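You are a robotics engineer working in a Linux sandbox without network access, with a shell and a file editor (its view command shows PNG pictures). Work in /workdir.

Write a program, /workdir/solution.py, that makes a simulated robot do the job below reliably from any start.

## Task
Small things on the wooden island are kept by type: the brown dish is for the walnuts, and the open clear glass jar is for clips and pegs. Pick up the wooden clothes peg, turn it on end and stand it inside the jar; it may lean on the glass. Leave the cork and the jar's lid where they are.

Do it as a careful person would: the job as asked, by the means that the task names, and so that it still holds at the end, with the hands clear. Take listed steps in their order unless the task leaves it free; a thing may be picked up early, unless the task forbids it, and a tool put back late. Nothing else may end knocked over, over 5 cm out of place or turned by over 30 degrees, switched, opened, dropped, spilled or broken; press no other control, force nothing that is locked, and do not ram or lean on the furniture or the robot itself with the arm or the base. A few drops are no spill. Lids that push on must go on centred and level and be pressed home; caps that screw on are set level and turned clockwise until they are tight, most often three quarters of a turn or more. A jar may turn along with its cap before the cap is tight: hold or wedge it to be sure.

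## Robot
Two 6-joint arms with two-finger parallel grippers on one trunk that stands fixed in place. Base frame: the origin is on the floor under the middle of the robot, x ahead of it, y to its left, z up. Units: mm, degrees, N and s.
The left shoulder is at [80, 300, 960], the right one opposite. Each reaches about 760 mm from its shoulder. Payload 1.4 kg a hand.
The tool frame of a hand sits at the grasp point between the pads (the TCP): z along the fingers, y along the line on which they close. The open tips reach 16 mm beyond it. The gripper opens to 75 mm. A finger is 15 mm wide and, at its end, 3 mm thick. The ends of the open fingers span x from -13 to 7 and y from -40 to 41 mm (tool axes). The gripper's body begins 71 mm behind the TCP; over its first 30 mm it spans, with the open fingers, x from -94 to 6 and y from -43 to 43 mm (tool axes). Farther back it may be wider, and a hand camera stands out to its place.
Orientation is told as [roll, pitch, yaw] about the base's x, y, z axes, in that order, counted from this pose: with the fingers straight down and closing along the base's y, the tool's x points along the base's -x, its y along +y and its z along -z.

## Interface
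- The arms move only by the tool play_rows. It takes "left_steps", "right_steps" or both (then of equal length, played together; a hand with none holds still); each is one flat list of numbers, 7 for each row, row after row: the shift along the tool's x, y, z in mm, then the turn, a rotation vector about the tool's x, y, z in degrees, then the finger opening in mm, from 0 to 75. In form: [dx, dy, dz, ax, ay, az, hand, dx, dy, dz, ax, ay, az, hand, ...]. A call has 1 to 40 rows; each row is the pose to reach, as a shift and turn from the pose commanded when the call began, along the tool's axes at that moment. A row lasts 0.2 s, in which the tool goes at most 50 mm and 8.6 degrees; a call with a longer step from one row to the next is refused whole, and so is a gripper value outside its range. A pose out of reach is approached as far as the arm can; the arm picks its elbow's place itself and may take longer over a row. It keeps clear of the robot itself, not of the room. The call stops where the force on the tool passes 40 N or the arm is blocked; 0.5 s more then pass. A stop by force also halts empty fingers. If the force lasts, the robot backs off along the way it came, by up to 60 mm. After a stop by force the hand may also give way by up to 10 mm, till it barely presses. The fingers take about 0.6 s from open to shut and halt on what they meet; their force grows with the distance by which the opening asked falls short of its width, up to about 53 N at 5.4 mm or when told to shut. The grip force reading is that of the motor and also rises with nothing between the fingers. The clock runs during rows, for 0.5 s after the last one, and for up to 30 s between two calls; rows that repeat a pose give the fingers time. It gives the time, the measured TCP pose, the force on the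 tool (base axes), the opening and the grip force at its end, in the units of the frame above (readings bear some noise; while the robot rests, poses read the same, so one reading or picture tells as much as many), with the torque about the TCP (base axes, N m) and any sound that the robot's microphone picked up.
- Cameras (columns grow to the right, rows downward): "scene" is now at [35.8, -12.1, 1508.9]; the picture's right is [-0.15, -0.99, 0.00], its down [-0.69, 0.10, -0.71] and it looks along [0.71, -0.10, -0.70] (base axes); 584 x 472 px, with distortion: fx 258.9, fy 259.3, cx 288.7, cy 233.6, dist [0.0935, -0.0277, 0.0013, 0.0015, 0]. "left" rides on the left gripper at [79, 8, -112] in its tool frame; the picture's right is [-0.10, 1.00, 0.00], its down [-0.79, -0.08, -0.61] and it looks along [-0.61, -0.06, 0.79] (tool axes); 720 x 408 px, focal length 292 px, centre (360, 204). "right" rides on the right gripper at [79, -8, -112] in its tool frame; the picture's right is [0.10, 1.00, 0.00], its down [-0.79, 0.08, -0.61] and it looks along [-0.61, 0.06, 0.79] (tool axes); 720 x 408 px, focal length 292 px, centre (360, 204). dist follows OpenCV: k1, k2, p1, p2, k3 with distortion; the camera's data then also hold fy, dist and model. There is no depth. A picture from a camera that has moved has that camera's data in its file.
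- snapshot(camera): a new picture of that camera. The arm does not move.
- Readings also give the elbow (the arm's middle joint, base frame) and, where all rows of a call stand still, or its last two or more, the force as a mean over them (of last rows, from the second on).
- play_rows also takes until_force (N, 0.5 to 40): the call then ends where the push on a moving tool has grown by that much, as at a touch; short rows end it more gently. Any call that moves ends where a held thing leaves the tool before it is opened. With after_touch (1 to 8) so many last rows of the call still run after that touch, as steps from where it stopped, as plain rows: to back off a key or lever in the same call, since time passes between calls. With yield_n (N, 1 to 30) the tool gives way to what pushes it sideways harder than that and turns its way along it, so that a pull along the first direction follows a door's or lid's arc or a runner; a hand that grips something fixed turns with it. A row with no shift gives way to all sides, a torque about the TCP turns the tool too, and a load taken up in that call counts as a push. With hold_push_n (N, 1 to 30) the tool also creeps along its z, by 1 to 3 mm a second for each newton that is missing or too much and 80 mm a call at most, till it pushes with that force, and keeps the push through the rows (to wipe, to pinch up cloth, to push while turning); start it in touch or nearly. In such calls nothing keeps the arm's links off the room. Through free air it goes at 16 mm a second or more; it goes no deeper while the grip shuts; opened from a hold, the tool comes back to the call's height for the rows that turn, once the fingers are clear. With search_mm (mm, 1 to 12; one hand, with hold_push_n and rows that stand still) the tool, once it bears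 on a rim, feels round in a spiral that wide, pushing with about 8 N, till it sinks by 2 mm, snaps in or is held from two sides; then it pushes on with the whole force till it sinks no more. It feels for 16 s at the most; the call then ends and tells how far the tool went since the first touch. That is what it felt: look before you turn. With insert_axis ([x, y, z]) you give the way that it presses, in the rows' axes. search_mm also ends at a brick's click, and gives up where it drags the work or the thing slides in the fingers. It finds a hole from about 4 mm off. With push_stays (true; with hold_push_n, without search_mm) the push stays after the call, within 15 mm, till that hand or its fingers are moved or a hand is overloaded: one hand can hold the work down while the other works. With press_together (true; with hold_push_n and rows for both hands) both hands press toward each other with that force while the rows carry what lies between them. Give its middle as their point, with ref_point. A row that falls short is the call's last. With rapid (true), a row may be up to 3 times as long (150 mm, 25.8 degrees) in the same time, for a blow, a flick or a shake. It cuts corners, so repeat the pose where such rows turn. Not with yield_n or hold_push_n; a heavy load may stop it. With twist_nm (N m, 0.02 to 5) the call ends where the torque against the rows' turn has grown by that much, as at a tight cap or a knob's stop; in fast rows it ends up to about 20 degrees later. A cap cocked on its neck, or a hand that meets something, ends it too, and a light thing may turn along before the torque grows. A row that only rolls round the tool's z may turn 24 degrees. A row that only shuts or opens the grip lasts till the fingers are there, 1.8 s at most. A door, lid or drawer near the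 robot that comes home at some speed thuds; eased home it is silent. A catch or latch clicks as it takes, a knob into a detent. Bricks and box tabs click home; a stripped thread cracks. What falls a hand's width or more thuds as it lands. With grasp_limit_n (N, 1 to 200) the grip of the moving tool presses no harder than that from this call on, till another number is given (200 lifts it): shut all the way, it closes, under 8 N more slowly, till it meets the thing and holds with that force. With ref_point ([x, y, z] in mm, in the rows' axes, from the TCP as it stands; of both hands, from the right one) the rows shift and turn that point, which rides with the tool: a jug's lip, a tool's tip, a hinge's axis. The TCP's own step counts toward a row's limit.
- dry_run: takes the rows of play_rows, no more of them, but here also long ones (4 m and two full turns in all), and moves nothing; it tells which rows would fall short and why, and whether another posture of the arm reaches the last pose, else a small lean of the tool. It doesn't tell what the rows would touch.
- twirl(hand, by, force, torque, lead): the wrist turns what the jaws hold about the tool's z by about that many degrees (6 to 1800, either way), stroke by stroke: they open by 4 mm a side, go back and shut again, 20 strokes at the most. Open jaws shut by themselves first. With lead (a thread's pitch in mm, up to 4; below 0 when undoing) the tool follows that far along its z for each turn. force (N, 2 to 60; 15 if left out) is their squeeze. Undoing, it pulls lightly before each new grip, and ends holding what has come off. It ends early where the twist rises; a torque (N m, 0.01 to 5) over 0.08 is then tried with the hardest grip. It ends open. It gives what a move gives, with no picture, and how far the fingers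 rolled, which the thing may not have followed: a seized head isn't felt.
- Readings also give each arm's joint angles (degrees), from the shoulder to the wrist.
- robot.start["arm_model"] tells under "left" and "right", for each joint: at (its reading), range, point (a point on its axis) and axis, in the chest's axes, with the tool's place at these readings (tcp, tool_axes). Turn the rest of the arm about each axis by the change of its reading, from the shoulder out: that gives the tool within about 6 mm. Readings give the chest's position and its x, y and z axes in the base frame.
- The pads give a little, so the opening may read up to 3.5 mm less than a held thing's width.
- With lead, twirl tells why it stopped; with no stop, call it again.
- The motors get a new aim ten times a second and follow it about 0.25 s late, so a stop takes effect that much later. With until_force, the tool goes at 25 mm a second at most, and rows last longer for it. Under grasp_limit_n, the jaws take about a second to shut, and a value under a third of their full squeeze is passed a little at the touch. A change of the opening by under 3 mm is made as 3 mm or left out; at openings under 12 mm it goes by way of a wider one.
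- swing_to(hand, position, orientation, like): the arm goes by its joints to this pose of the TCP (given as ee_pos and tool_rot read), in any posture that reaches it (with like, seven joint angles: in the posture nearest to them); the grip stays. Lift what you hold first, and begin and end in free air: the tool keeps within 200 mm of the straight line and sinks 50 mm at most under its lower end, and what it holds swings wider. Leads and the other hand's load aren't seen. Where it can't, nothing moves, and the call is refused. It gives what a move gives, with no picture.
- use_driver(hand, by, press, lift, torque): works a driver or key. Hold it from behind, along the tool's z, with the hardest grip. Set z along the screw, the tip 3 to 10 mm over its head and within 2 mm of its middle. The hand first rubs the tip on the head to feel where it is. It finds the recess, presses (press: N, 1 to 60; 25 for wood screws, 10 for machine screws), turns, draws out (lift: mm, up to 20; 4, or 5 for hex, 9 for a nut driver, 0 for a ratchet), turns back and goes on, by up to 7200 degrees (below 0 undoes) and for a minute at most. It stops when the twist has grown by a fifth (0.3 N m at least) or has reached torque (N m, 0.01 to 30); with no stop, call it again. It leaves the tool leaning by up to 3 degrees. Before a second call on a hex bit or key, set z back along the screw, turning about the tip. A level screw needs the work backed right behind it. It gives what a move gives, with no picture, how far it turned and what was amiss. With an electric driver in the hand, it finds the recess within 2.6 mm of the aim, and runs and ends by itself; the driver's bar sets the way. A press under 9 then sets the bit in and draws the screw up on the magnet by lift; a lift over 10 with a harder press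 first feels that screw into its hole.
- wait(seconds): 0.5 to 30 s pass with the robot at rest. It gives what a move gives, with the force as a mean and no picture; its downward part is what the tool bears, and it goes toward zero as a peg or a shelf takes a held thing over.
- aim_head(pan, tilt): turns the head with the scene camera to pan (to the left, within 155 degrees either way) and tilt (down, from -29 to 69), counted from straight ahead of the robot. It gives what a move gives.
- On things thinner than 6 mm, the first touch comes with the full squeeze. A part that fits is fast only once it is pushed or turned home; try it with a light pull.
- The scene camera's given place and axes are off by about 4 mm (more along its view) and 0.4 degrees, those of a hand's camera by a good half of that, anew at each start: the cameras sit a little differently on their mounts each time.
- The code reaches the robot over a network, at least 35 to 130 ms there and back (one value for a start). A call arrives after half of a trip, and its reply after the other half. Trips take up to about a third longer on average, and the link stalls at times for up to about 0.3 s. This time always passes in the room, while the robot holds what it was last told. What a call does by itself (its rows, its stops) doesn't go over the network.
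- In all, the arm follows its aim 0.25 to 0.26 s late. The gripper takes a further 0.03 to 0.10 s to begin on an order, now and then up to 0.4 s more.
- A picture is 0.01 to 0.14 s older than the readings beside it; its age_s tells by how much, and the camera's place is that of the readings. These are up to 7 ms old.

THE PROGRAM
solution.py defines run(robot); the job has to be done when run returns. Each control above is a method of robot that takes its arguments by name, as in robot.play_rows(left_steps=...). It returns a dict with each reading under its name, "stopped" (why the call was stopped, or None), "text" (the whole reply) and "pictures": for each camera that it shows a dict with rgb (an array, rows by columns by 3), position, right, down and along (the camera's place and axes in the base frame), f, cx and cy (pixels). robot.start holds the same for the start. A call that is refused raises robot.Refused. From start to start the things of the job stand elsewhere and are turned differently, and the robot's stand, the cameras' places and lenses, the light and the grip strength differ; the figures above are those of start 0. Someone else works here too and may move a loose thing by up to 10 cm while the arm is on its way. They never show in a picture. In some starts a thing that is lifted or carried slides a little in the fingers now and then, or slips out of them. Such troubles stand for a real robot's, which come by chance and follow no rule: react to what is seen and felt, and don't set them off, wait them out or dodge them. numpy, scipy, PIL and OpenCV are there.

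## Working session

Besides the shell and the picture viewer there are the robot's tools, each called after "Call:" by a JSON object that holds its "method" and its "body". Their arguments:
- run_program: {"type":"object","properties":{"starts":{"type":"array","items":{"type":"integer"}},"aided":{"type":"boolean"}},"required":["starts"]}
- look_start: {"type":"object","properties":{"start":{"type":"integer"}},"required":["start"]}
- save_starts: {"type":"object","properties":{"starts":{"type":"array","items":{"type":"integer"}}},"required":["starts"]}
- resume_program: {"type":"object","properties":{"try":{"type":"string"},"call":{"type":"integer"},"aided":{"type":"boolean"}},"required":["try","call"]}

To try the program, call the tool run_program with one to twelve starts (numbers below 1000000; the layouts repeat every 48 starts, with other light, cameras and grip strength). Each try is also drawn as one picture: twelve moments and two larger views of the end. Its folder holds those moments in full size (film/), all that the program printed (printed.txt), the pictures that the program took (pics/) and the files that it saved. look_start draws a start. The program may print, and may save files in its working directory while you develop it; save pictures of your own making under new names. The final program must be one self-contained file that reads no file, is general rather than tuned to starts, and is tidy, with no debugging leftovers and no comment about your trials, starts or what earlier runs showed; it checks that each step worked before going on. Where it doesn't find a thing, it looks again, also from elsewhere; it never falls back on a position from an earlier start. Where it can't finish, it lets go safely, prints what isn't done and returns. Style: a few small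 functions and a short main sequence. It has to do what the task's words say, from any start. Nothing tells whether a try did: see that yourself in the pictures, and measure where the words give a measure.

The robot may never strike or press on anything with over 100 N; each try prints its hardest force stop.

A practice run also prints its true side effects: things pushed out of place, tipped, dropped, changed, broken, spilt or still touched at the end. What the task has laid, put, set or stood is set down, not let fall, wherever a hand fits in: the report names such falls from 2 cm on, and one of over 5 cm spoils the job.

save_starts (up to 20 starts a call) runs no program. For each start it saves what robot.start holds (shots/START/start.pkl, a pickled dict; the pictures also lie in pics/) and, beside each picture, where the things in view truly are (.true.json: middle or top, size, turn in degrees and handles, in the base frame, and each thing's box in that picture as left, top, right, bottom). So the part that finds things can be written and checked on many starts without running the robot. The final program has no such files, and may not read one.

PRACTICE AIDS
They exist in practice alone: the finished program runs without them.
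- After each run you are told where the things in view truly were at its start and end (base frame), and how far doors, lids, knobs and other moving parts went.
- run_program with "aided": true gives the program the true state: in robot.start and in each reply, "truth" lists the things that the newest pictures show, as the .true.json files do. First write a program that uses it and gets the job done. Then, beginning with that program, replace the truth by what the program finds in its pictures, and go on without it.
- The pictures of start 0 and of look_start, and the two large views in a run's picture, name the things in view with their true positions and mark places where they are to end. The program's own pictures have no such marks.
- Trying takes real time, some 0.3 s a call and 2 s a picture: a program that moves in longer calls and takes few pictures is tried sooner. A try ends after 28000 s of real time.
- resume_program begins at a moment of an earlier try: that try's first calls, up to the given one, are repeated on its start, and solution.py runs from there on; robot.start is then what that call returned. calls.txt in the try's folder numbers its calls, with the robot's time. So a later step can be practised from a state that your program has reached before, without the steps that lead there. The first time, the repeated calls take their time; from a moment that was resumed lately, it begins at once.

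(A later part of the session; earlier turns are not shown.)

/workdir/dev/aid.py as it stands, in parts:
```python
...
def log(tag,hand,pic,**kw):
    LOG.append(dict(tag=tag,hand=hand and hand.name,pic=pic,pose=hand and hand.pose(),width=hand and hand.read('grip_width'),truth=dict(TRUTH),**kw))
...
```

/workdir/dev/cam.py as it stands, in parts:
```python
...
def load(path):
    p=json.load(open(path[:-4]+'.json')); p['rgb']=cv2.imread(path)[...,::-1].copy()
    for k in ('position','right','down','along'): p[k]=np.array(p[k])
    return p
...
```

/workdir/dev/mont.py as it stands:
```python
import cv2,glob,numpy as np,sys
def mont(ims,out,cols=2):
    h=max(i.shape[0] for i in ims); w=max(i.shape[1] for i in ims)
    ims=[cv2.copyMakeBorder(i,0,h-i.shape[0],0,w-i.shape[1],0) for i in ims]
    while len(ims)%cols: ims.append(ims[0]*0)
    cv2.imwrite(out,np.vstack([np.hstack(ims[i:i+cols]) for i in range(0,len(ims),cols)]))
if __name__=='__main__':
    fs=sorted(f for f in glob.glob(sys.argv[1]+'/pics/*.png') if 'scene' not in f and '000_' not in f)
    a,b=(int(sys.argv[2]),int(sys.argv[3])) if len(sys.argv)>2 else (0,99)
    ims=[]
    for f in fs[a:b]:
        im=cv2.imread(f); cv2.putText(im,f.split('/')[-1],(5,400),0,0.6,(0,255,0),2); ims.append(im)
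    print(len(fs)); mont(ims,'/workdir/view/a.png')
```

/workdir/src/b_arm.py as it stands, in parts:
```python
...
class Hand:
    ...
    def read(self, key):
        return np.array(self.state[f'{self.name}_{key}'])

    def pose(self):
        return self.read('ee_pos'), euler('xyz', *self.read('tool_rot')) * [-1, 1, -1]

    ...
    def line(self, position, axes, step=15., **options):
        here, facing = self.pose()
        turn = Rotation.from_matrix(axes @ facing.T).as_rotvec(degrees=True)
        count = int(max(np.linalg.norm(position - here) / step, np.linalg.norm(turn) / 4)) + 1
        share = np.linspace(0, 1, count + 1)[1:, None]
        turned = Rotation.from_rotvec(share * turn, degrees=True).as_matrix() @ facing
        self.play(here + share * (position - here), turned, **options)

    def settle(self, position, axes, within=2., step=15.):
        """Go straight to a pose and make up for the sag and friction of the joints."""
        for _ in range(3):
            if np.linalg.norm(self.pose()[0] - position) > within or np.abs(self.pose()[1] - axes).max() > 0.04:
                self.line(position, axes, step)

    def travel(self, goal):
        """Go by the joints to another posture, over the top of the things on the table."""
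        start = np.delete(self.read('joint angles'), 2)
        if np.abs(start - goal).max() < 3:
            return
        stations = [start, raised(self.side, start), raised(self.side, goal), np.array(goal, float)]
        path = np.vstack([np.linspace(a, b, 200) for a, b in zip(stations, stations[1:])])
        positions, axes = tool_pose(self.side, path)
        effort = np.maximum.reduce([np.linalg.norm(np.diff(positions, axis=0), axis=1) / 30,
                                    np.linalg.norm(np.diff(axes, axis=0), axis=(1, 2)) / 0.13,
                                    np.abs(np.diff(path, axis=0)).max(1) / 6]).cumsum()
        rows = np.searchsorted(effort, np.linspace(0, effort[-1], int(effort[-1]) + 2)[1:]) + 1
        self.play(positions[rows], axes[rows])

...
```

```bash
cd /workdir; for i in 0 2 11; do echo == $i; grep -v '^ ' runs/010_start$i/printed.txt | cut -c1-200 | grep -v '^jar'; done; sed -n 1,60p runs/010_start0/printed.txt | cut -c1-170
```

```text
== 0
truth {'name': 'clothes peg', 'centre': [589.0, 4.0, 925.0], 'size': [72.0, 12.0, 10.0], 'yaw': -33.0, 'tilt': 0, 'foot_top_z': [920.0, 930.0]} [ 501. -147.  920.]
left [180  18 -45  -6 -16] [array([465.,  40., 920.]), np.float64(336.0)] Way(cost=np.float64(14.565117676349502), direction=np.float64(-45.38712775415095), tilt=np.int64(51), forward=8, depth=np.floa
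peg [589.0, 4.0, 925.0] -33.0 0
peg [589.0, 4.0, 925.0] -33.0 0
peg [589.0, 4.0, 925.0] -33.0 0
peg [589.0, 4.0, 925.0] -33.0 0
truth {'name': 'clothes peg', 'centre': [468.0, 40.0, 925.0], 'size': [72.0, 12.0, 10.0], 'yaw': -27.0, 'tilt': 0, 'foot_top_z': [920.0, 930.0]} [ 501. -147.  920.]
right [  0.   0.  30.   4. -28.] None Way(cost=np.float64(1.2499999999999911), direction=np.float64(19.133643205905482), tilt=np.int64(45), forward=8, depth=np.float64(24.500000000000004))
peg [468.0, 40.0, 925.0] -27.0 0
peg [468.0, 40.0, 925.0] -27.0 0
peg [468.0, 40.0, 925.0] -27.0 0
peg [468.0, 40.0, 925.0] -27.0 0
held {'name': 'clothes peg', 'centre': [445.0, 14.0, 972.0], 'size': [72.0, 12.0, 10.0], 'yaw': -27.0, 'tilt': 3, 'foot_top_z': [966.0, 979.0]}
SETBACK the right arm was stopped: stopped in row 5 (right hand): the held thing left the tool; the commanded pose is now the measured one
truth {'name': 'clothes peg', 'centre': [466.0, 33.0, 925.0], 'size': [72.0, 12.0, 10.0], 'yaw': 86.0, 'tilt': 0, 'foot_top_z': [920.0, 930.0]} [ 501. -147.  920.]
left [  0   9 -25 -12  -8] [array([445.,  40., 920.]), np.float64(156.0)] Way(cost=np.float64(14.565117676349502), direction=np.float64(-45.38712775415095), tilt=np.int64(51), forward=8, depth=np.floa
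peg [466.0, 33.0, 925.0] 86.0 0
peg [466.0, 33.0, 925.0] 86.0 0
peg [466.0, 33.0, 925.0] 86.0 0
peg [466.0, 33.0, 925.0] 86.0 0
truth {'name': 'clothes peg', 'centre': [445.0, 42.0, 925.0], 'size': [72.0, 12.0, 10.0], 'yaw': 152.0, 'tilt': 0, 'foot_top_z': [920.0, 930.0]} [ 501. -147.  920.]
right [180.   5.  30.   0. -28.] None Way(cost=np.float64(1.2499999999999911), direction=np.float64(19.133643205905482), tilt=np.int64(45), forward=8, depth=np.float64(24.500000000000004))
peg [445.0, 42.0, 925.0] 152.0 0
peg [445.0, 42.0, 925.0] 152.0 0
peg [445.0, 42.0, 925.0] 152.0 0
peg [445.0, 42.0, 925.0] 152.0 0
held {'name': 'clothes peg', 'centre': [428.0, 20.0, 976.0], 'size': [72.0, 12.0, 10.0], 'yaw': 157.0, 'tilt': 2, 'foot_top_z': [970.0, 982.0]}
== 2
truth {'name': 'clothes peg', 'centre': [565.0, 122.0, 925.0], 'size': [72.0, 12.0, 10.0], 'yaw': 28.0, 'tilt': 0, 'foot_top_z': [920.0, 930.0]} [515. -42. 920.]
left [  0.  10.  30.  -4. -28.] None Way(cost=np.float64(1.2499999999999911), direction=np.float64(-36.930293736805055), tilt=np.int64(45), forward=8, depth=np.float64(24.500000000000004))
peg [565.0, 122.0, 925.0] 28.0 0
peg [565.0, 122.0, 925.0] 28.0 0
peg [565.0, 122.0, 925.0] 28.0 0
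peg [565.0, 122.0, 925.0] 28.0 0
SETBACK the left arm was stopped: stopped in row 6 (left hand): the held thing left the tool; the commanded pose is now the measured one
truth {'name': 'clothes peg', 'centre': [536.0, 133.0, 925.0], 'size': [72.0, 12.0, 10.0], 'yaw': 35.0, 'tilt': 0, 'foot_top_z': [920.0, 930.0]} [515. -42. 920.]
left [  0.  10.  30.   0. -28.] None Way(cost=np.float64(1.2499999999999911), direction=np.float64(-36.930293736805055), tilt=np.int64(45), forward=8, depth=np.float64(24.500000000000004))
peg [536.0, 133.0, 925.0] 35.0 0
peg [447.0, 120.0, 925.0] 34.0 0
SETBACK the peg has moved
truth {'name': 'clothes peg', 'centre': [447.0, 120.0, 925.0], 'size': [72.0, 12.0, 10.0], 'yaw': 34.0, 'tilt': 0, 'foot_top_z': [920.0, 930.0]} [515. -42. 920.]
left [  0.   0.  26.   0. -28.] None Way(cost=np.float64(1.2499999999999911), direction=np.float64(-36.930293736805055), tilt=np.int64(45), forward=8, depth=np.float64(24.500000000000004))
peg [447.0, 120.0, 925.0] 34.0 0
peg [447.0, 120.0, 925.0] 34.0 0
peg [447.0, 120.0, 925.0] 34.0 0
peg [447.0, 120.0, 925.0] 34.0 0
SETBACK the left arm was stopped: stopped in row 5 (left hand): the held thing left the tool; the commanded pose is now the measured one
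truth {'name': 'clothes peg', 'centre': [432.0, 116.0, 925.0], 'size': [72.0, 12.0, 10.0], 'yaw': 35.0, 'tilt': 0, 'foot_top_z': [920.0, 930.0]} [515. -42. 920.]
left [  0.   0.  30.   0. -28.] None Way(cost=np.float64(1.2499999999999911), direction=np.float64(-36.930293736805055), tilt=np.int64(45), forward=8, depth=np.float64(24.500000000000004))
peg [432.0, 116.0, 925.0] 35.0 0
peg [432.0, 116.0, 925.0] 35.0 0
peg [432.0, 116.0, 925.0] 35.0 0
peg [432.0, 116.0, 925.0] 35.0 0
held {'name': 'clothes peg', 'centre': [432.0, 116.0, 977.0], 'size': [72.0, 12.0, 10.0], 'yaw': 34.0, 'tilt': 2, 'foot_top_z': [972.0, 983.0]}
== 11
truth {'name': 'clothes peg', 'centre': [607.0, -8.0, 925.0], 'size': [72.0, 12.0, 10.0], 'yaw': -176.0, 'tilt': 0, 'foot_top_z': [920.0, 930.0]} [755. -88. 920.]
right [  0   0 -45   0   0] [array([ 545., -260.,  920.]), np.float64(120.0)] Way(cost=np.float64(51.74802840807196), direction=np.float64(16.963591459667352), tilt=np.int64(74), forward=8, depth=np.f
peg [648.0, -68.0, 925.0] 173.0 0
SETBACK the peg has moved
truth {'name': 'clothes peg', 'centre': [648.0, -68.0, 925.0], 'size': [72.0, 12.0, 10.0], 'yaw': 173.0, 'tilt': 0, 'foot_top_z': [920.0, 930.0]} [755. -88. 920.]
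right [  0   9 -45   0   0] [array([ 545., -260.,  920.]), np.float64(120.0)] Way(cost=np.float64(52.87356616330059), direction=np.float64(16.963591459667352), tilt=np.int64(74), forward=8, depth=np.f
peg [648.0, -68.0, 925.0] 173.0 0
peg [648.0, -71.0, 925.0] 177.0 0
peg [648.0, -71.0, 925.0] 177.0 0
peg [648.0, -71.0, 925.0] 177.0 0
truth {'name': 'clothes peg', 'centre': [548.0, -266.0, 925.0], 'size': [72.0, 12.0, 10.0], 'yaw': 120.0, 'tilt': 0, 'foot_top_z': [920.0, 930.0]} [755. -88. 920.]
right [180.   0.  10.   4. -28.] None Way(cost=np.float64(52.45382577879644), direction=np.float64(16.963591459667352), tilt=np.int64(74), forward=8, depth=np.float64(4.528870801246622))
peg [548.0, -266.0, 925.0] 120.0 0
peg [548.0, -266.0, 925.0] 120.0 0
peg [548.0, -266.0, 925.0] 120.0 0
peg [548.0, -266.0, 925.0] 120.0 0
held {'name': 'clothes peg', 'centre': [521.0, -274.0, 970.0], 'size': [72.0, 12.0, 10.0], 'yaw': 120.0, 'tilt': 4, 'foot_top_z': [962.0, 977.0]}
 5.4 l n24 d174.0 [359.8, 300.5, 1197.7] [0.6, -1.3, 1.6] 75.0 [  0 -12   0  72  82  75 -90] 
 10.6 r n23 d261.9 [359.2, -301.3, 1198.1] [-0.2, -1.0, 0.5] 75.0 [  0 -12   0  72  82  75 -90] 
 16.1 r n17 d178.6 [428.6, -171.2, 1102.9] [-3.2, -2.1, -1.5] 75.0 [19 15  0 61 75 89  0] 
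 20.2 r n17 d174.7 [360.1, -297.6, 1196.5] [1.1, 2.3, 1.2] 75.0 [  1 -12   0  73  81  76 -89] 
 24.2 l n17 d261.8 [452.5, 77.2, 1101.8] [-0.1, 0.4, 0.9] 75.0 [30 24  0 50 70 90  0] 
truth {'name': 'clothes peg', 'centre': [589.0, 4.0, 925.0], 'size': [72.0, 12.0, 10.0], 'yaw': -33.0, 'tilt': 0, 'foot_top_z': [920.0, 930.0]} [ 501. -147.  920.]
left [180  18 -45  -6 -16] [array([465.,  40., 920.]), np.float64(336.0)] Way(cost=np.float64(14.565117676349502), direction=np.float64(-45.38712775415095), tilt=np.int64
 28.0 l n10 d162.8 [562.0, 15.7, 1005.7] [1.5, -0.4, 1.4] 36.0 [ 34  43   0  49  45 108  10] 
 29.0 l n2 d8.2 [560.5, 14.6, 993.4] [-10.3, 7.9, -5.7] 36.0 [ 34  43   0  50  44 107  10] 
peg [589.0, 4.0, 925.0] -33.0 0
 30.4 l n4 d42.5 [592.0, -4.7, 971.3] [-7.0, 4.1, -2.4] 36.0 [ 34  57   0  31  49 107  10] 
 31.4 l n2 d2.5 [590.4, -3.1, 959.4] [3.6, -2.5, 1.3] 36.0 [ 34  57   0  33  48 107   9] 
 32.4 l n2 d10.3 [591.3, -2.5, 965.8] [10.0, -6.6, 2.2] 36.0 [ 34  56   0  34  47 107   9] 
peg [589.0, 4.0, 925.0] -33.0 0
 33.4 l n2 d10.1 [590.6, -3.4, 952.3] [6.7, -4.6, 0.7] 36.0 [ 34  55   0  38  44 107   9] 
 34.4 l n2 d3.5 [591.3, -3.0, 964.3] [-8.5, 6.4, -3.2] 36.0 [ 34  54   0  38  45 107  10] 
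 35.4 l n2 d8.6 [592.0, -3.0, 957.4] [-4.0, 2.1, -2.3] 36.0 [ 34  54   0  40  43 107  10] 
peg [589.0, 4.0, 925.0] -33.0 0
 38.6 l n13 T0.0 [592.1, -3.1, 941.3] [3.6, -1.7, 4.8] 36.0 [ 34  52   0  47  37 107  10] 
peg [589.0, 4.0, 925.0] -33.0 0
 40.1 l n2 d0.0 [592.9, -4.5, 940.7] [-1.5, 0.6, 0.5] 24.0 [ 34  52   0  47  36 107  10] 
 41.7 l n5 T0.0 [593.0, -4.6, 940.3] [4.2, -3.5, 5.3] 23.7 [ 34  52   0  48  36 107  10] 
 43.3 l n2 d0.0 [593.9, -5.7, 939.9] [9.2, -6.2, 6.3] 11.1 [ 34  52   0  49  35 107   9] 
 44.2 l n2 d14.0 [591.1, -2.6, 943.2] [-6.7, 3.8, -1.6] 11.1 [ 34  52   0  47  37 107   9] 
 46.0 l n6 d64.6 [567.5, 11.4, 988.0] [4.2, -1.7, -0.3] 11.1 [ 34  44   0  52  41 107  10] 
 50.2 l n18 d127.9 [445.3, 51.6, 998.9] [2.9, -2.7, 1.5] 11.1 [ 37  12   0  96  29 104   6] 
 51.8 l n5 d48.0 [466.5, 35.6, 971.4] [-0.7, 0.0, 0.3] 11.1 [ 37  17   0  96  21 103   5] 
 52.8 l n2 d12.0 [468.3, 37.1, 958.0] [-1.2, -0.5, -0.2] 11.1 [ 37  19   0  96  21 103   5] 
 56.7 l n17 T0.0 [472.9, 34.1, 938.3] [-0.5, -1.1, 4.5] 11.1 [ 37  20   0 101  14 103   5] 
 57.9 l n2 d0.0 [475.8, 40.0, 939.9] [-0.3, 1.9, 4.5] 36.0 [ 36  20   0 101  14 104   4] 
 58.9 l n2 d14.0 [473.3, 40.7, 940.8] [-3.1, 2.8, -0.8] 36.0 [ 36  20   0 100  16 103   4] 
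 60.6 l n6 d64.3 [451.8, 52.4, 986.7] [1.1, -0.4, -0.8] 36.0 [ 37  13   0  97  26 103   5] 
 65.8 l n23 d338.7 [356.9, 299.9, 1204.8] [-0.2, -1.6, -2.4] 75.0 [  0 -12   0  71  82  75 -90] 
 71.2 r n16 d158.3 [410.7, -175.6, 1112.1] [-3.3, -1.5, -3.1] 75.0 [20 12  0 62 77 90  0] 
 75.0 r n16 d159.9 [363.5, -298.9, 1197.6] [-0.1, 0.8, 0.6] 75.0 [  1 -12   0  72  81  76 -89] 
 78.8 l n16 d225.5 [373.3, 97.9, 1106.9] [-3.6, 2.5, -2.4] 75.0 [33 15  0 58 81 90  0] 
truth {'name': 'clothes peg', 'centre': [468.0, 40.0, 925.0], 'size': [72.0, 12.0, 10.0], 'yaw': -27.0, 'tilt': 0, 'foot_top_z': [920.0, 930.0]} [ 501. -147.  920.]
right [  0.   0.  30.   4. -28.] None Way(cost=np.float64(1.2499999999999911), direction=np.float64(19.133643205905482), tilt=np.int64(45), forward=8, depth=np.float64(24
 84.0 l n16 d222.0 [361.2, 298.4, 1197.8] [0.9, -1.2, 2.5] 75.0 [  0 -12   0  72  81  76 -90] 
 88.3 r n19 d389.0 [405.6, 31.7, 997.8] [2.0, 3.4, 0.7] 36.0 [ 58  39   0  59  76 119 -96] 
peg [468.0, 40.0, 925.0] -27.0 0
 90.0 r n5 d47.1 [431.4, 57.5, 973.4] [-3.9, -5.8, -1.7] 36.0 [ 57  49   0  46  76 119 -97] 
 91.0 r n2 d5.5 [438.0, 54.6, 971.1] [-2.3, -2.6, 0.0] 36.0 [ 56  50   0  45  77 119 -98] 
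 92.0 r n2 d2.8 [436.2, 55.3, 970.8] [-0.9, -3.3, 0.2] 36.0 [ 57  50   0  45  77 120 -97] 
peg [468.0, 40.0, 925.0] -27.0 0
 93.0 r n2 d14.5 [435.8, 54.5, 954.3] [-2.8, -5.7, -1.0] 36.0 [ 57  50   0  49  74 120 -97] 
 94.0 r n2 d2.3 [435.4, 56.1, 950.2] [1.6, 2.0, -1.1] 36.0 [ 57  50   0  51  72 120 -97] 
 95.1 r n2 d6.2 [434.9, 54.1, 951.6] [-0.6, -0.1, -2.0] 36.0 [ 57  50   0  50  73 119 -97] 
peg [468.0, 40.0, 925.0] -27.0 0
 98.3 r n13 T0.0 [435.5, 53.7, 943.2] [3.4, 6.5, 3.0] 36.0 [ 57  49   0  55  69 120 -97] 
peg [468.0, 40.0, 925.0] -27.0 0
 100.5 r n2 d0.0 [434.7, 53.0, 942.5] [0.6, 1.1, 1.8] 18.0 [ 57  48   0  56  69 121 -97] 
 102.1 r n5 T0.0 [434.8, 52.8, 942.2] [0.0, 4.0, 4.8] 18.0 [ 57  48   0  56  68 121 -97] 
 103.5 r n2 d0.0 [434.5, 52.3, 942.1] [-3.2, -4.3, 0.1] 11.7 [ 57  48   0  56  68 121 -97] 
 104.4 r n2 d14.0 [434.7, 54.6, 949.1] [-4.2, -5.8, -0.7] 11.7 [ 57  48   0  54  70 120 -97] 
 106.2 r n6 d63.7 [412.3, 30.9, 990.5] [2.8, 4.6, 0.4] 11.7 [ 58  40   0  59  75 120 -96] 
held {'name': 'clothes peg', 'centre': [445.0, 14.0, 972.0], 'size': [72.0, 12.0, 10.0], 'yaw': -27.0, 'tilt': 3, 'foot_top_z': [966.0, 979.0]}
 108.0 r n31 d235.1 [426.0, 49.4, 1097.2] [0.9, 1.9, 0.7] 0.0 [ 58  40   0  37  81 120 -96] 
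SETBACK the right arm was stopped: stopped in row 5 (right hand): the held thing left the tool; the commanded pose is now the measured one
 111.8 r n16 d369.5 [361.4, -298.8, 1200.8] [-0.2, 1.5, -0.9] 75.0 [  0 -12   0  71  82  76 -90] 
```

```bash
cd /workdir; cut -c1-200 runs/010_start2/printed.txt | sed -n '8,27p;44,66p'; python3 - <<'EOF'
import sys,pickle; sys.path[:0]=['/workdir/dev']
from mont import mont; import cv2
ims=[]
for r in ('010_start2','010_start0'):
  for e in pickle.load(open(f'runs/{r}/log.pkl','rb')):
    if e['tag']=='held' or (e['tag']=='peg' and e['search']==3):
        im=e['pic']['rgb'][:260,240:480,::-1].copy(); cv2.putText(im,r[-2:]+e['tag'],(5,250),0,0.6,(0,255,0),2); ims.append(im)
mont(ims,'view/a.png',6)
EOF
```

```text
peg [565.0, 122.0, 925.0] 28.0 0
 28.0 l n4 d44.3 [530.4, 104.7, 978.1] [-5.2, 2.8, -1.4] 36.1 [  36   38    0   64   64  118 -109] 
 28.9 l n2 d8.3 [533.2, 104.0, 972.4] [-5.2, 2.8, -1.3] 36.1 [  35   39    0   64   63  117 -109] 
 29.9 l n2 d2.2 [534.3, 104.1, 970.3] [-9.4, 7.6, -3.0] 36.1 [  35   40    0   64   63  117 -109] 
peg [565.0, 122.0, 925.0] 28.0 0
 30.9 l n2 d14.0 [534.3, 103.3, 959.0] [0.7, -1.3, 1.3] 36.1 [  35   40    0   67   60  117 -109] 
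 31.9 l n2 d3.2 [532.5, 105.0, 949.3] [0.3, 0.2, 0.5] 36.1 [  35   40    0   69   59  117 -109] 
 32.8 l n2 d7.1 [532.2, 106.1, 951.5] [-1.5, 0.8, -1.1] 36.1 [  35   40    0   68   60  117 -109] 
peg [565.0, 122.0, 925.0] 28.0 0
 36.0 l n13 T0.0 [534.4, 105.0, 939.9] [2.0, -3.7, 4.6] 36.1 [  35   40    0   72   55  118 -109] 
peg [565.0, 122.0, 925.0] 28.0 0
 37.4 l n2 d0.0 [534.0, 105.5, 939.4] [1.5, -3.8, 4.0] 21.3 [  35   40    0   72   55  118 -109] 
 39.0 l n5 T0.0 [534.0, 105.4, 939.2] [0.3, -2.3, 5.3] 21.3 [  35   40    0   72   55  119 -109] 
 40.3 l n2 d0.0 [535.4, 105.7, 939.0] [-5.7, 4.0, 1.6] 11.8 [  35   39    0   72   54  119 -109] 
 41.3 l n2 d14.0 [532.4, 106.4, 941.6] [-4.0, 3.0, -0.9] 11.8 [  35   39    0   71   56  118 -109] 
 43.4 l n6 d65.0 [509.8, 119.6, 990.1] [0.4, 1.0, -0.9] 0.8 [  36   32    0   72   63  118 -108] 
SETBACK the left arm was stopped: stopped in row 6 (left hand): the held thing left the tool; the commanded pose is now the measured one
 47.7 l n19 d314.2 [359.2, 298.5, 1201.7] [1.8, -2.1, 7.1] 74.9 [  0 -11   0  71  83  75 -90] 
 53.1 l n17 d303.6 [430.1, 22.3, 1107.2] [1.8, -0.4, 2.2] 74.9 [37 28  0 43 73 90  0] 
 55.1 l n7 d150.1 [423.8, 166.7, 1090.9] [2.2, -1.4, 1.4] 74.9 [20 14  0 64 74 90  1] 
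 91.9 l n3 d21.4 [416.4, 100.5, 972.8] [2.4, -2.2, 0.9] 35.7 [  45   20    0   90   63  115 -102] 
 92.9 l n2 d3.9 [416.4, 101.5, 972.1] [-2.3, 2.8, -1.3] 35.7 [  45   21    0   90   64  116 -102] 
 93.8 l n2 d3.4 [418.4, 100.2, 969.1] [-2.4, 1.4, 0.8] 35.7 [  45   21    0   90   63  116 -103] 
peg [447.0, 120.0, 925.0] 34.0 0
 95.0 l n2 d13.9 [419.0, 99.5, 955.6] [-4.1, 4.9, -1.2] 35.7 [  45   22    0   92   60  116 -103] 
peg [447.0, 120.0, 925.0] 34.0 0
 98.3 l n13 T0.0 [419.4, 99.3, 939.0] [-0.9, -2.0, 5.4] 35.7 [  45   23    0   95   56  116 -103] 
peg [447.0, 120.0, 925.0] 34.0 0
 99.9 l n2 d0.0 [421.3, 97.5, 938.4] [-0.1, -0.8, 4.3] 20.1 [  45   23    0   96   55  116 -102] 
 101.4 l n5 T0.0 [421.3, 97.5, 938.3] [-0.3, -3.1, 5.3] 20.1 [  45   23    0   96   55  116 -102] 
 103.2 l n2 d0.0 [422.3, 97.0, 938.0] [-2.6, 1.7, 2.6] 11.8 [  45   23    0   96   54  116 -102] 
 104.1 l n2 d14.0 [418.7, 100.2, 942.9] [-3.8, 1.7, -0.5] 11.8 [  45   23    0   94   58  116 -102] 
 106.5 l n5 d55.3 [415.3, 101.9, 989.9] [0.0, -0.2, -0.1] 0.0 [  45   20    0   87   67  116 -102] 
SETBACK the left arm was stopped: stopped in row 5 (left hand): the held thing left the tool; the commanded pose is now the measured one
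 110.8 l n19 d293.0 [358.5, 299.3, 1197.2] [2.0, 0.0, 3.8] 74.5 [  0 -12   0  72  82  75 -91] 
 116.1 r n16 d236.7 [427.5, -92.6, 1106.7] [-3.7, -2.6, -3.9] 74.9 [29 21  0 52 75 90  0] 
 119.9 r n16 d236.7 [360.9, -296.6, 1197.7] [0.6, 1.2, 0.5] 74.9 [  1 -12   0  73  81  76 -89] 
 123.9 l n17 d165.0 [335.5, 164.5, 1110.2] [3.3, 0.5, 4.1] 74.5 [26 -1  0 76 78 90  0] 
truth {'name': 'clothes peg', 'centre': [432.0, 116.0, 925.0], 'size': [72.0, 12.0, 10.0], 'yaw': 35.0, 'tilt': 0, 'foot_top_z': [920.0, 930.0]} [515. -42. 920.]
left [  0.   0.  30.   0. -28.] None Way(cost=np.float64(1.2499999999999911), direction=np.float64(-36.930293736805055), tilt=np.int64(45), forward=8, depth=np.float64(24.500000000000004))
 131.8 l n30 d145.5 [400.1, 95.2, 991.5] [3.1, -3.3, 1.1] 35.7 [ 49  20   0  88  69 120 -97] 
peg [432.0, 116.0, 925.0] 35.0 0
 133.1 l n3 d22.5 [401.4, 95.7, 970.7] [1.4, -2.6, 1.7] 35.7 [ 48  20   0  93  63 120 -97] 
```

View /workdir/view/a.png

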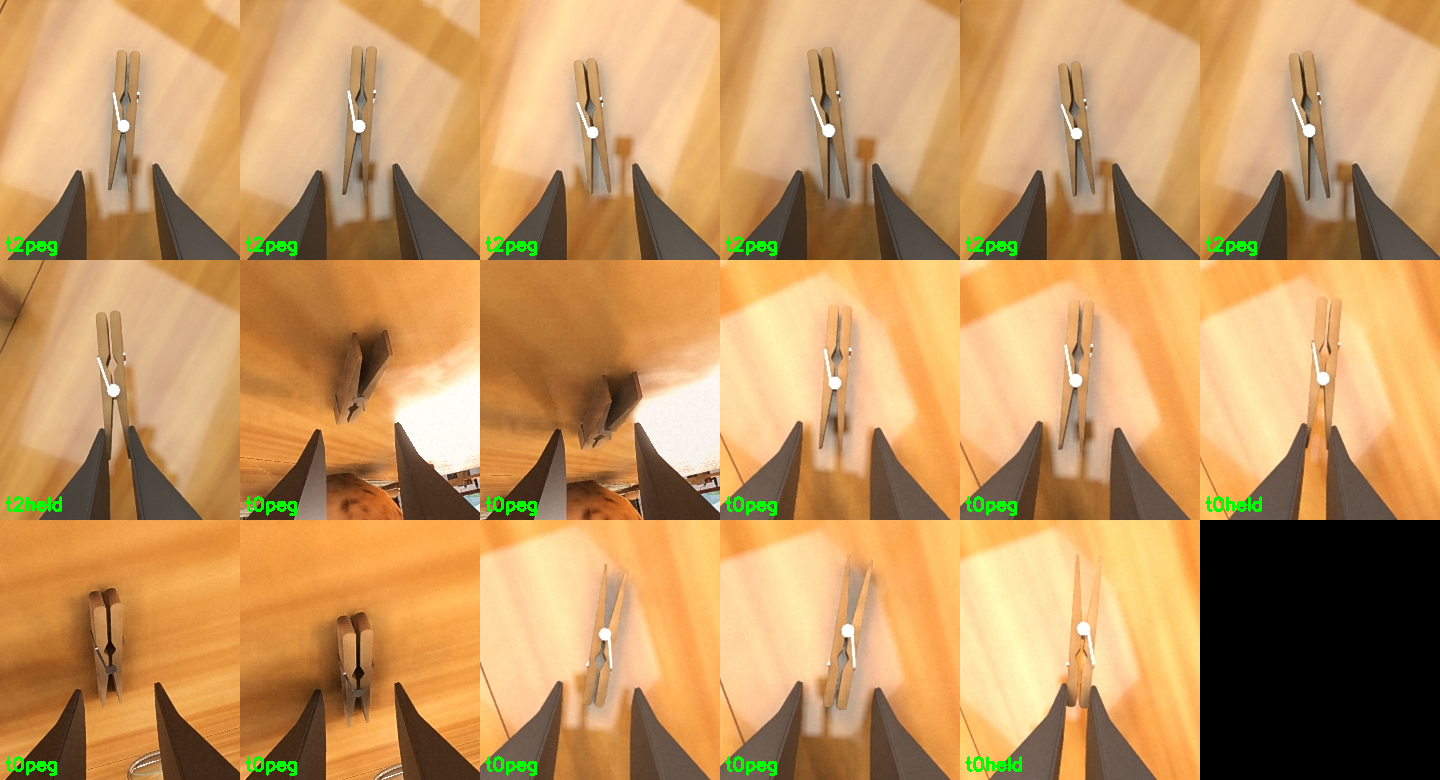

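```bash
cd /workdir; python3 - <<'EOF'
p='src/b_arm.py'; s=open(p).read()
a=s.index('    def settle'); b=s.index('    def travel')
s=s[:a]+'''    def settle(self, position, axes, within=2.5, step=15.):
        """Go straight to a pose and make up for the joints' sag. Small turns are left out: friction spoils them."""
        for _ in range(3):
            here, facing = self.pose()
            askew = np.abs(facing - axes).max() > 0.06
            if askew or np.linalg.norm(here - position) > within:
                self.line(position, axes if askew else facing, step)

'''+s[b:]
open(p,'w').write(s)
EOF
cat src/[a-e]_*.py dev/aid.py > solution.py; python3 -c "import solution"
```

```text
(no output)
```

Call:
{"method": "run_program", "body": {"starts": [49,53,7,58,13,110,17,118,25,74,28,77], "aided": true}}

```text
start 49: the program ran to its end; ended at 70 s after 44 calls; force stops 0; side effects: none; picture: runs/011_start49/film.png
truly, at the start (base frame, mm): clothes peg middle [511.0, -5.0, 925.0], turned -48.0 degrees; nut jar top [546.0, -132.0, 924.0], turned -14.0 degrees; nut cracker middle [560.0, -400.0, 957.0], turned -90.0 degrees; nut jar middle [546.0, -132.0, 964.0], turned -14.0 degrees; cork middle [550.0, 133.0, 939.0], turned 90.0 degrees; nut cracker lever middle [560.0, -393.0, 1062.0], turned to -31.9 degrees (shut -32.0, open 9.0); compactor start key middle [585.0, 316.0, 732.0], slid to -0.0 (shut 0.0, open 4.0)
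truly, at the end (base frame, mm): clothes peg middle [555.0, -129.0, 960.0], turned -164.0 degrees; nut jar top [546.0, -132.0, 924.0], turned -14.0 degrees; nut jar middle [546.0, -132.0, 964.0], turned -14.0 degrees; nut cracker lever middle [560.0, -393.0, 1062.0], turned to -31.9 degrees (shut -32.0, open 9.0); nut cracker middle [560.0, -400.0, 957.0], turned -90.0 degrees; cork middle [550.0, 133.0, 939.0], turned 90.0 degrees; walnut middle [760.0, -416.0, 944.0], turned 113.0 degrees; jar lid middle [760.0, 100.0, 927.0], turned 90.0 degrees; walnut middle [739.0, -452.0, 944.0], turned 113.0 degrees; side plate middle [760.0, -440.0, 932.0], turned 95.0 degrees; walnut middle [781.0, -452.0, 944.0], turned 103.0 degrees
truly, parts that move: nut cracker lever turns from -32 (shut) to 9 (open) degrees: -31.9 at the start, -31.9 to -31.9 on the way, -31.9 at the end; compactor start key slides from 0 (shut) to 4 (open) mm: -0 at the start, -0 to -0 on the way, -0 at the end
 
 32.1 r n2 d13.8 [485.2, 19.8, 971.2] [-6.0, -6.2, -3.4] 36.0 [ 50  55   0  37  79 120 -93] 
 33.1 r n2 d13.8 [485.2, 18.9, 950.4] [3.1, 3.8, 0.2] 36.0 [ 50  55   0  41  75 120 -93] 
peg [511.0, -5.0, 925.0] -48.0 0
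 36.5 r n13 T0.0 [485.4, 18.8, 939.1] [3.3, 6.9, 4.4] 36.2 [ 50  54   0  47  70 120 -93] 
peg [511.0, -5.0, 925.0] -48.0 0
 38.0 r n2 d0.0 [485.9, 19.1, 938.6] [0.0, 0.8, 1.1] 21.1 [ 50  53   0  48  69 120 -93] 
 39.6 r n5 T0.0 [486.1, 19.4, 937.9] [2.0, 5.5, 5.6] 21.1 [ 50  53   0  48  69 121 -93] 
 41.1 r n2 d0.0 [486.7, 19.1, 937.2] [-4.0, -3.2, 1.7] 11.7 [ 50  53   0  49  68 121 -93] 
 42.1 r n2 d14.0 [485.9, 18.3, 944.8] [-6.2, -7.6, -1.9] 11.7 [ 50  53   0  47  70 120 -93] 
 43.9 r n6 d62.4 [463.0, -1.6, 986.9] [3.2, 3.9, 1.2] 11.7 [ 51  45   0  51  75 121 -92] 
held {'name': 'clothes peg', 'centre': [493.0, -28.0, 975.0], 'size': [72.0, 12.0, 10.0], 'yaw': -40.0, 'tilt': 9, 'foot_top_z': [969.0, 981.0]}
 50.5 r n29 d197.4 [488.9, -152.6, 1111.4] [-2.3, 0.5, -4.2] 11.7 [19 27  0 43 75 90  0] 
jar [546.0, -132.0, 924.0] peg [486.0, -153.0, 1071.0] 68 [1036.0, 1106.0]
 52.4 r n6 d43.5 [528.2, -138.9, 1113.9] [-2.3, -0.1, -2.2] 11.7 [19 26  0 50 60 90  0] 
jar [546.0, -132.0, 924.0] peg [534.0, -137.0, 1074.0] 79 [1037.0, 1110.0]
 54.2 r n5 d34.3 [552.3, -129.8, 1098.0] [-7.1, -2.6, -5.8] 11.7 [19 31  0 46 58 90  0] 
 55.2 r n2 d5.5 [554.6, -128.2, 1094.1] [6.4, 1.4, 5.1] 11.7 [19 31  0 47 56 90  0] 
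jar [546.0, -132.0, 924.0] peg [561.0, -127.0, 1053.0] 80 [1017.0, 1090.0]
 57.1 r n6 d43.8 [550.5, -130.5, 1041.1] [6.0, 2.4, 2.1] 11.7 [19 26  0 68 42 90  0] 
 58.2 r n2 d9.8 [549.7, -130.6, 1048.0] [-1.3, -1.1, -2.2] 11.7 [19 26  0 66 44 90  0] 
jar [546.0, -132.0, 924.0] peg [555.0, -129.0, 1007.0] 79 [971.0, 1043.0]
 60.9 r n10 d43.1 [545.8, -132.3, 1008.1] [4.6, 1.9, 1.4] 11.7 [19 24  0 78 34 90  0] 
 61.9 r n2 d3.3 [546.7, -131.9, 1007.3] [4.6, 2.0, 2.1] 11.7 [19 24  0 79 33 90  0] 
jar [546.0, -132.0, 924.0] peg [552.0, -130.0, 966.0] 79 [930.0, 1003.0]
 63.1 r n2 d0.0 [547.0, -131.8, 1006.9] [4.6, 0.8, 1.4] 18.7 [19 23  0 79 33 90  0] 
 65.3 r n8 d38.6 [537.1, -135.3, 1039.1] [-0.7, -0.5, -1.9] 18.7 [19 21  0 74 39 90  0] 
 66.9 r n5 d59.3 [492.7, -150.7, 1083.2] [3.3, 2.4, 2.6] 18.7 [19 12  0 78 45 90  0] 
jar [546.0, -132.0, 924.0] peg [555.0, -129.0, 960.0] 74 [924.0, 996.0]
 69.7 r n10 d23.7 [472.7, -157.5, 1093.3] [6.1, 1.2, 4.1] 74.9 [19 29  0 42 80 90  0] 
jar [546.0, -132.0, 924.0] peg [555.0, -129.0, 960.0] 74 [924.0, 996.0]

start 53: the program ran to its end; ended at 146 s after 85 calls; force stops 0; side effects: none; picture: runs/011_start53/film.png
truly, at the start (base frame, mm): clothes peg middle [582.0, 119.0, 925.0], turned -161.0 degrees; nut jar top [579.0, -23.0, 924.0], turned -116.0 degrees; cork middle [555.0, 250.0, 939.0], turned 90.0 degrees; nut cracker lever middle [510.0, -343.0, 1062.0], turned to -31.9 degrees (shut -32.0, open 9.0); nut cracker middle [510.0, -350.0, 957.0], turned -90.0 degrees; nut jar middle [579.0, -23.0, 964.0], turned -116.0 degrees; jar lid middle [710.0, 150.0, 927.0], turned 90.0 degrees
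truly, at the end (base frame, mm): clothes peg middle [585.0, -18.0, 960.0], turned -152.0 degrees; nut jar top [579.0, -23.0, 924.0], turned -116.0 degrees; nut jar middle [579.0, -23.0, 964.0], turned -116.0 degrees; nut cracker lever middle [510.0, -343.0, 1062.0], turned to -31.9 degrees (shut -32.0, open 9.0); cork middle [555.0, 250.0, 939.0], turned 90.0 degrees; nut cracker middle [510.0, -350.0, 957.0], turned -90.0 degrees; jar lid middle [710.0, 150.0, 927.0], turned 90.0 degrees; side plate middle [710.0, -390.0, 932.0], turned 95.0 degrees
truly, parts that move: nut cracker lever turns from -32 (shut) to 9 (open) degrees: -31.9 at the start, -31.9 to -31.9 on the way, -31.9 at the end
6.6] [5.7, 1.8, 3.9] 35.9 [ 28  46   0  60  66  60 103] 
peg [432.0, 72.0, 925.0] 107.0 0
 108.6 r n2 d0.0 [442.1, 39.0, 936.1] [-0.4, -1.5, 2.8] 18.1 [ 28  46   0  61  66  60 103] 
 110.2 r n5 T0.0 [442.2, 39.2, 935.9] [4.3, 0.3, 6.0] 18.2 [ 28  46   0  61  66  60 103] 
 111.7 r n2 d0.0 [442.8, 41.3, 935.8] [1.4, -0.6, 4.0] 11.8 [ 28  46   0  62  65  59 103] 
 112.7 r n2 d14.0 [441.5, 38.1, 938.2] [-5.9, -3.1, -2.3] 11.8 [ 28  46   0  60  67  60 103] 
 114.5 r n6 d65.1 [419.3, 22.7, 986.0] [3.5, 2.2, 0.2] 11.8 [ 28  39   0  62  73  60 102] 
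held {'name': 'clothes peg', 'centre': [405.0, 58.0, 974.0], 'size': [72.0, 12.0, 10.0], 'yaw': 108.0, 'tilt': 1, 'foot_top_z': [969.0, 980.0]}
 121.2 r n29 d170.2 [512.5, -60.0, 1101.0] [-3.3, -2.9, -4.7] 11.8 [28 31  0 44 61 89  0] 
jar [579.0, -23.0, 924.0] peg [514.0, -58.0, 1067.0] 77 [1031.0, 1104.0]
 123.4 r n7 d51.9 [553.4, -36.8, 1122.3] [-5.7, -4.0, -3.9] 11.8 [28 37  0 34 55 90  0] 
 124.5 r n2 d9.9 [558.0, -34.6, 1109.5] [1.4, 0.2, 0.8] 11.8 [28 37  0 38 52 90  0] 
 125.5 r n2 d3.9 [557.7, -34.7, 1110.3] [-2.6, -2.4, -3.6] 11.8 [28 37  0 38 52 90  0] 
jar [579.0, -23.0, 924.0] peg [564.0, -31.0, 1078.0] 85 [1041.0, 1114.0]
 127.1 r n4 d28.3 [576.9, -24.1, 1104.7] [-3.8, -1.7, -1.8] 11.8 [28 45  0 26 56 90  0] 
 128.4 r n3 d11.7 [579.4, -22.5, 1070.9] [3.9, 2.7, 1.1] 11.8 [28 43  0 37 49 90  0] 
 129.9 r n4 d22.2 [572.6, -26.3, 1115.1] [2.3, 1.7, 1.7] 11.8 [28 46  0 21 59 90  0] 
jar [579.0, -23.0, 924.0] peg [579.0, -22.0, 1082.0] 87 [1046.0, 1119.0]
 132.3 r n8 d65.0 [580.4, -22.3, 1049.6] [1.7, 0.8, 2.3] 11.8 [28 46  0 34 52 90  0] 
jar [579.0, -23.0, 924.0] peg [583.0, -18.0, 1016.0] 81 [979.0, 1052.0]
 135.1 r n10 d44.5 [582.3, -18.8, 999.2] [7.3, 2.9, 2.6] 11.8 [28 42  0 54 37 90  0] 
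 136.3 r n3 d7.4 [581.2, -21.8, 1000.2] [4.9, 1.9, 0.4] 11.8 [28 41  0 55 37 90  0] 
 137.6 r n3 d5.1 [577.9, -23.5, 1002.2] [3.4, 1.9, -0.3] 11.8 [28 40  0 55 38 90  0] 
jar [579.0, -23.0, 924.0] peg [581.0, -19.0, 968.0] 80 [931.0, 1004.0]
 139.0 r n2 d0.0 [577.6, -23.6, 1003.8] [-0.7, 0.0, -2.2] 18.6 [28 40  0 54 38 90  0] 
 141.2 r n8 d40.9 [566.1, -29.8, 1052.2] [-6.2, -2.9, -4.1] 18.6 [28 43  0 38 54 90  0] 
 142.8 r n5 d48.0 [530.8, -48.5, 1068.0] [12.0, 5.7, 6.0] 18.6 [28 32  0 51 52 90  0] 
jar [579.0, -23.0, 924.0] peg [585.0, -18.0, 960.0] 72 [924.0, 996.0]
 145.3 r n8 d64.0 [479.8, -77.1, 1095.7] [9.2, 4.5, 7.0] 75.0 [28 27  0 49 66 90  0] 
jar [579.0, -23.0, 924.0] peg [585.0, -18.0, 960.0] 72 [924.0, 996.0]

start 7: the program ran to its end; ended at 78 s after 49 calls; force stops 0; side effects: none; picture: runs/011_start7/film.png
truly, at the start (base frame, mm): clothes peg middle [520.0, 32.0, 925.0], turned -42.0 degrees; nut jar top [446.0, -115.0, 924.0], turned -111.0 degrees; cork middle [330.0, 200.0, 939.0], turned 90.0 degrees; nut cracker lever middle [460.0, -393.0, 1062.0], turned to -31.9 degrees (shut -32.0, open 9.0); nut cracker middle [460.0, -400.0, 957.0], turned -90.0 degrees; walnut middle [639.0, -452.0, 944.0], turned 113.0 degrees; nut jar middle [446.0, -115.0, 964.0], turned -111.0 degrees; jar lid middle [660.0, 100.0, 927.0], turned 90.0 degrees; walnut middle [660.0, -416.0, 944.0], turned 113.0 degrees; side plate middle [660.0, -440.0, 932.0], turned 95.0 degrees
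truly, at the end (base frame, mm): clothes peg middle [541.0, -71.0, 925.0], turned -156.0 degrees; nut jar top [436.0, -120.0, 924.0], turned -104.0 degrees; nut jar middle [436.0, -120.0, 964.0], turned -104.0 degrees; nut cracker lever middle [460.0, -393.0, 1062.0], turned to -31.9 degrees (shut -32.0, open 9.0); cork middle [330.0, 200.0, 939.0], turned 90.0 degrees; nut cracker middle [460.0, -400.0, 957.0], turned -90.0 degrees; jar lid middle [660.0, 100.0, 927.0], turned 90.0 degrees; walnut middle [660.0, -416.0, 944.0], turned 113.0 degrees; walnut middle [639.0, -452.0, 944.0], turned 113.0 degrees; side plate middle [660.0, -440.0, 932.0], turned 95.0 degrees
truly, parts that move: nut cracker lever turns from -32 (shut) to 9 (open) degrees: -31.9 at the start, -31.9 to -31.9 on the way, -31.9 at the end
   0   39   72  118 -104] 
peg [520.0, 32.0, 925.0] -42.0 0
 43.8 r n13 T0.0 [492.2, 52.3, 944.7] [3.5, 5.6, 4.3] 36.0 [  51   54    0   46   66  118 -104] 
peg [520.0, 32.0, 925.0] -42.0 0
 45.2 r n2 d0.0 [492.0, 52.4, 943.9] [-0.3, -0.9, 0.9] 24.1 [  51   53    0   47   65  118 -104] 
 46.8 r n5 T0.0 [492.1, 52.3, 943.6] [1.9, 5.5, 5.2] 24.2 [  51   53    0   48   64  119 -104] 
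 48.4 r n2 d0.0 [492.3, 53.0, 942.8] [-4.2, -6.4, -0.5] 11.4 [  51   53    0   48   63  119 -104] 
 49.3 r n2 d14.0 [491.7, 52.8, 948.0] [-8.1, -10.7, -2.7] 11.4 [  51   53    0   46   66  118 -104] 
 51.1 r n6 d64.7 [470.3, 30.1, 992.2] [3.0, 3.7, 0.4] 11.5 [  52   44    0   52   69  118 -103] 
held {'name': 'clothes peg', 'centre': [503.0, 14.0, 956.0], 'size': [72.0, 12.0, 10.0], 'yaw': -24.0, 'tilt': 25, 'foot_top_z': [936.0, 976.0]}
 57.7 r n30 d218.5 [398.4, -135.5, 1119.3] [-1.2, 0.0, -2.0] 11.5 [26 14  0 57 80 90  0] 
jar [446.0, -115.0, 924.0] peg [405.0, -131.0, 1072.0] 83 [1036.0, 1109.0]
 59.5 r n6 d35.2 [430.3, -120.3, 1113.2] [3.5, 2.2, 3.2] 11.5 [26  4  0 79 53 90  0] 
jar [446.0, -115.0, 924.0] peg [447.0, -111.0, 1070.0] 99 [1033.0, 1106.0]
 61.2 r n5 d31.9 [450.7, -113.2, 1100.2] [-0.2, 1.3, 1.6] 11.4 [25  6  0 80 48 90  0] 
 62.1 r n2 d8.1 [452.6, -112.1, 1093.0] [0.6, 0.8, 1.7] 11.4 [25  6  0 81 46 90  0] 
jar [446.0, -115.0, 924.0] peg [471.0, -102.0, 1050.0] 101 [1014.0, 1086.0]
 64.0 r n6 d42.5 [455.6, -111.6, 1048.0] [3.9, 3.0, 2.0] 11.4 [25  5  0 94 35 90  0] 
 64.9 r n2 d7.8 [450.1, -113.3, 1051.1] [3.8, 2.3, 1.0] 11.4 [25  4  0 95 35 90  0] 
jar [446.0, -115.0, 926.0] peg [472.0, -103.0, 1009.0] 107 [973.0, 1045.0]
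 67.7 r n11 d46.2 [451.7, -112.4, 1023.7] [2.1, 1.6, 5.2] 11.4 [ 25   1   0 106  23  90   1] 
 69.3 r n5 d19.4 [454.1, -110.1, 1022.6] [-1.3, -0.9, 5.0] 11.4 [ 26   2   0 104  24  90   0] 
 70.8 r n5 d19.5 [457.8, -109.7, 1021.6] [-0.4, -0.1, 6.7] 11.4 [ 26   4   0 102  25  90   0] 
jar [435.0, -120.0, 927.0] peg [483.0, -98.0, 984.0] 112 [949.0, 1019.0]
 72.1 r n2 d0.0 [443.1, -116.7, 998.8] [-1.6, -0.4, 5.4] 18.5 [ 26   4   0 104  29  90   0] 
 74.4 r n9 d45.4 [423.2, -125.3, 1009.0] [0.9, -0.8, -2.7] 19.4 [26  4  0 99 40 90  0] 
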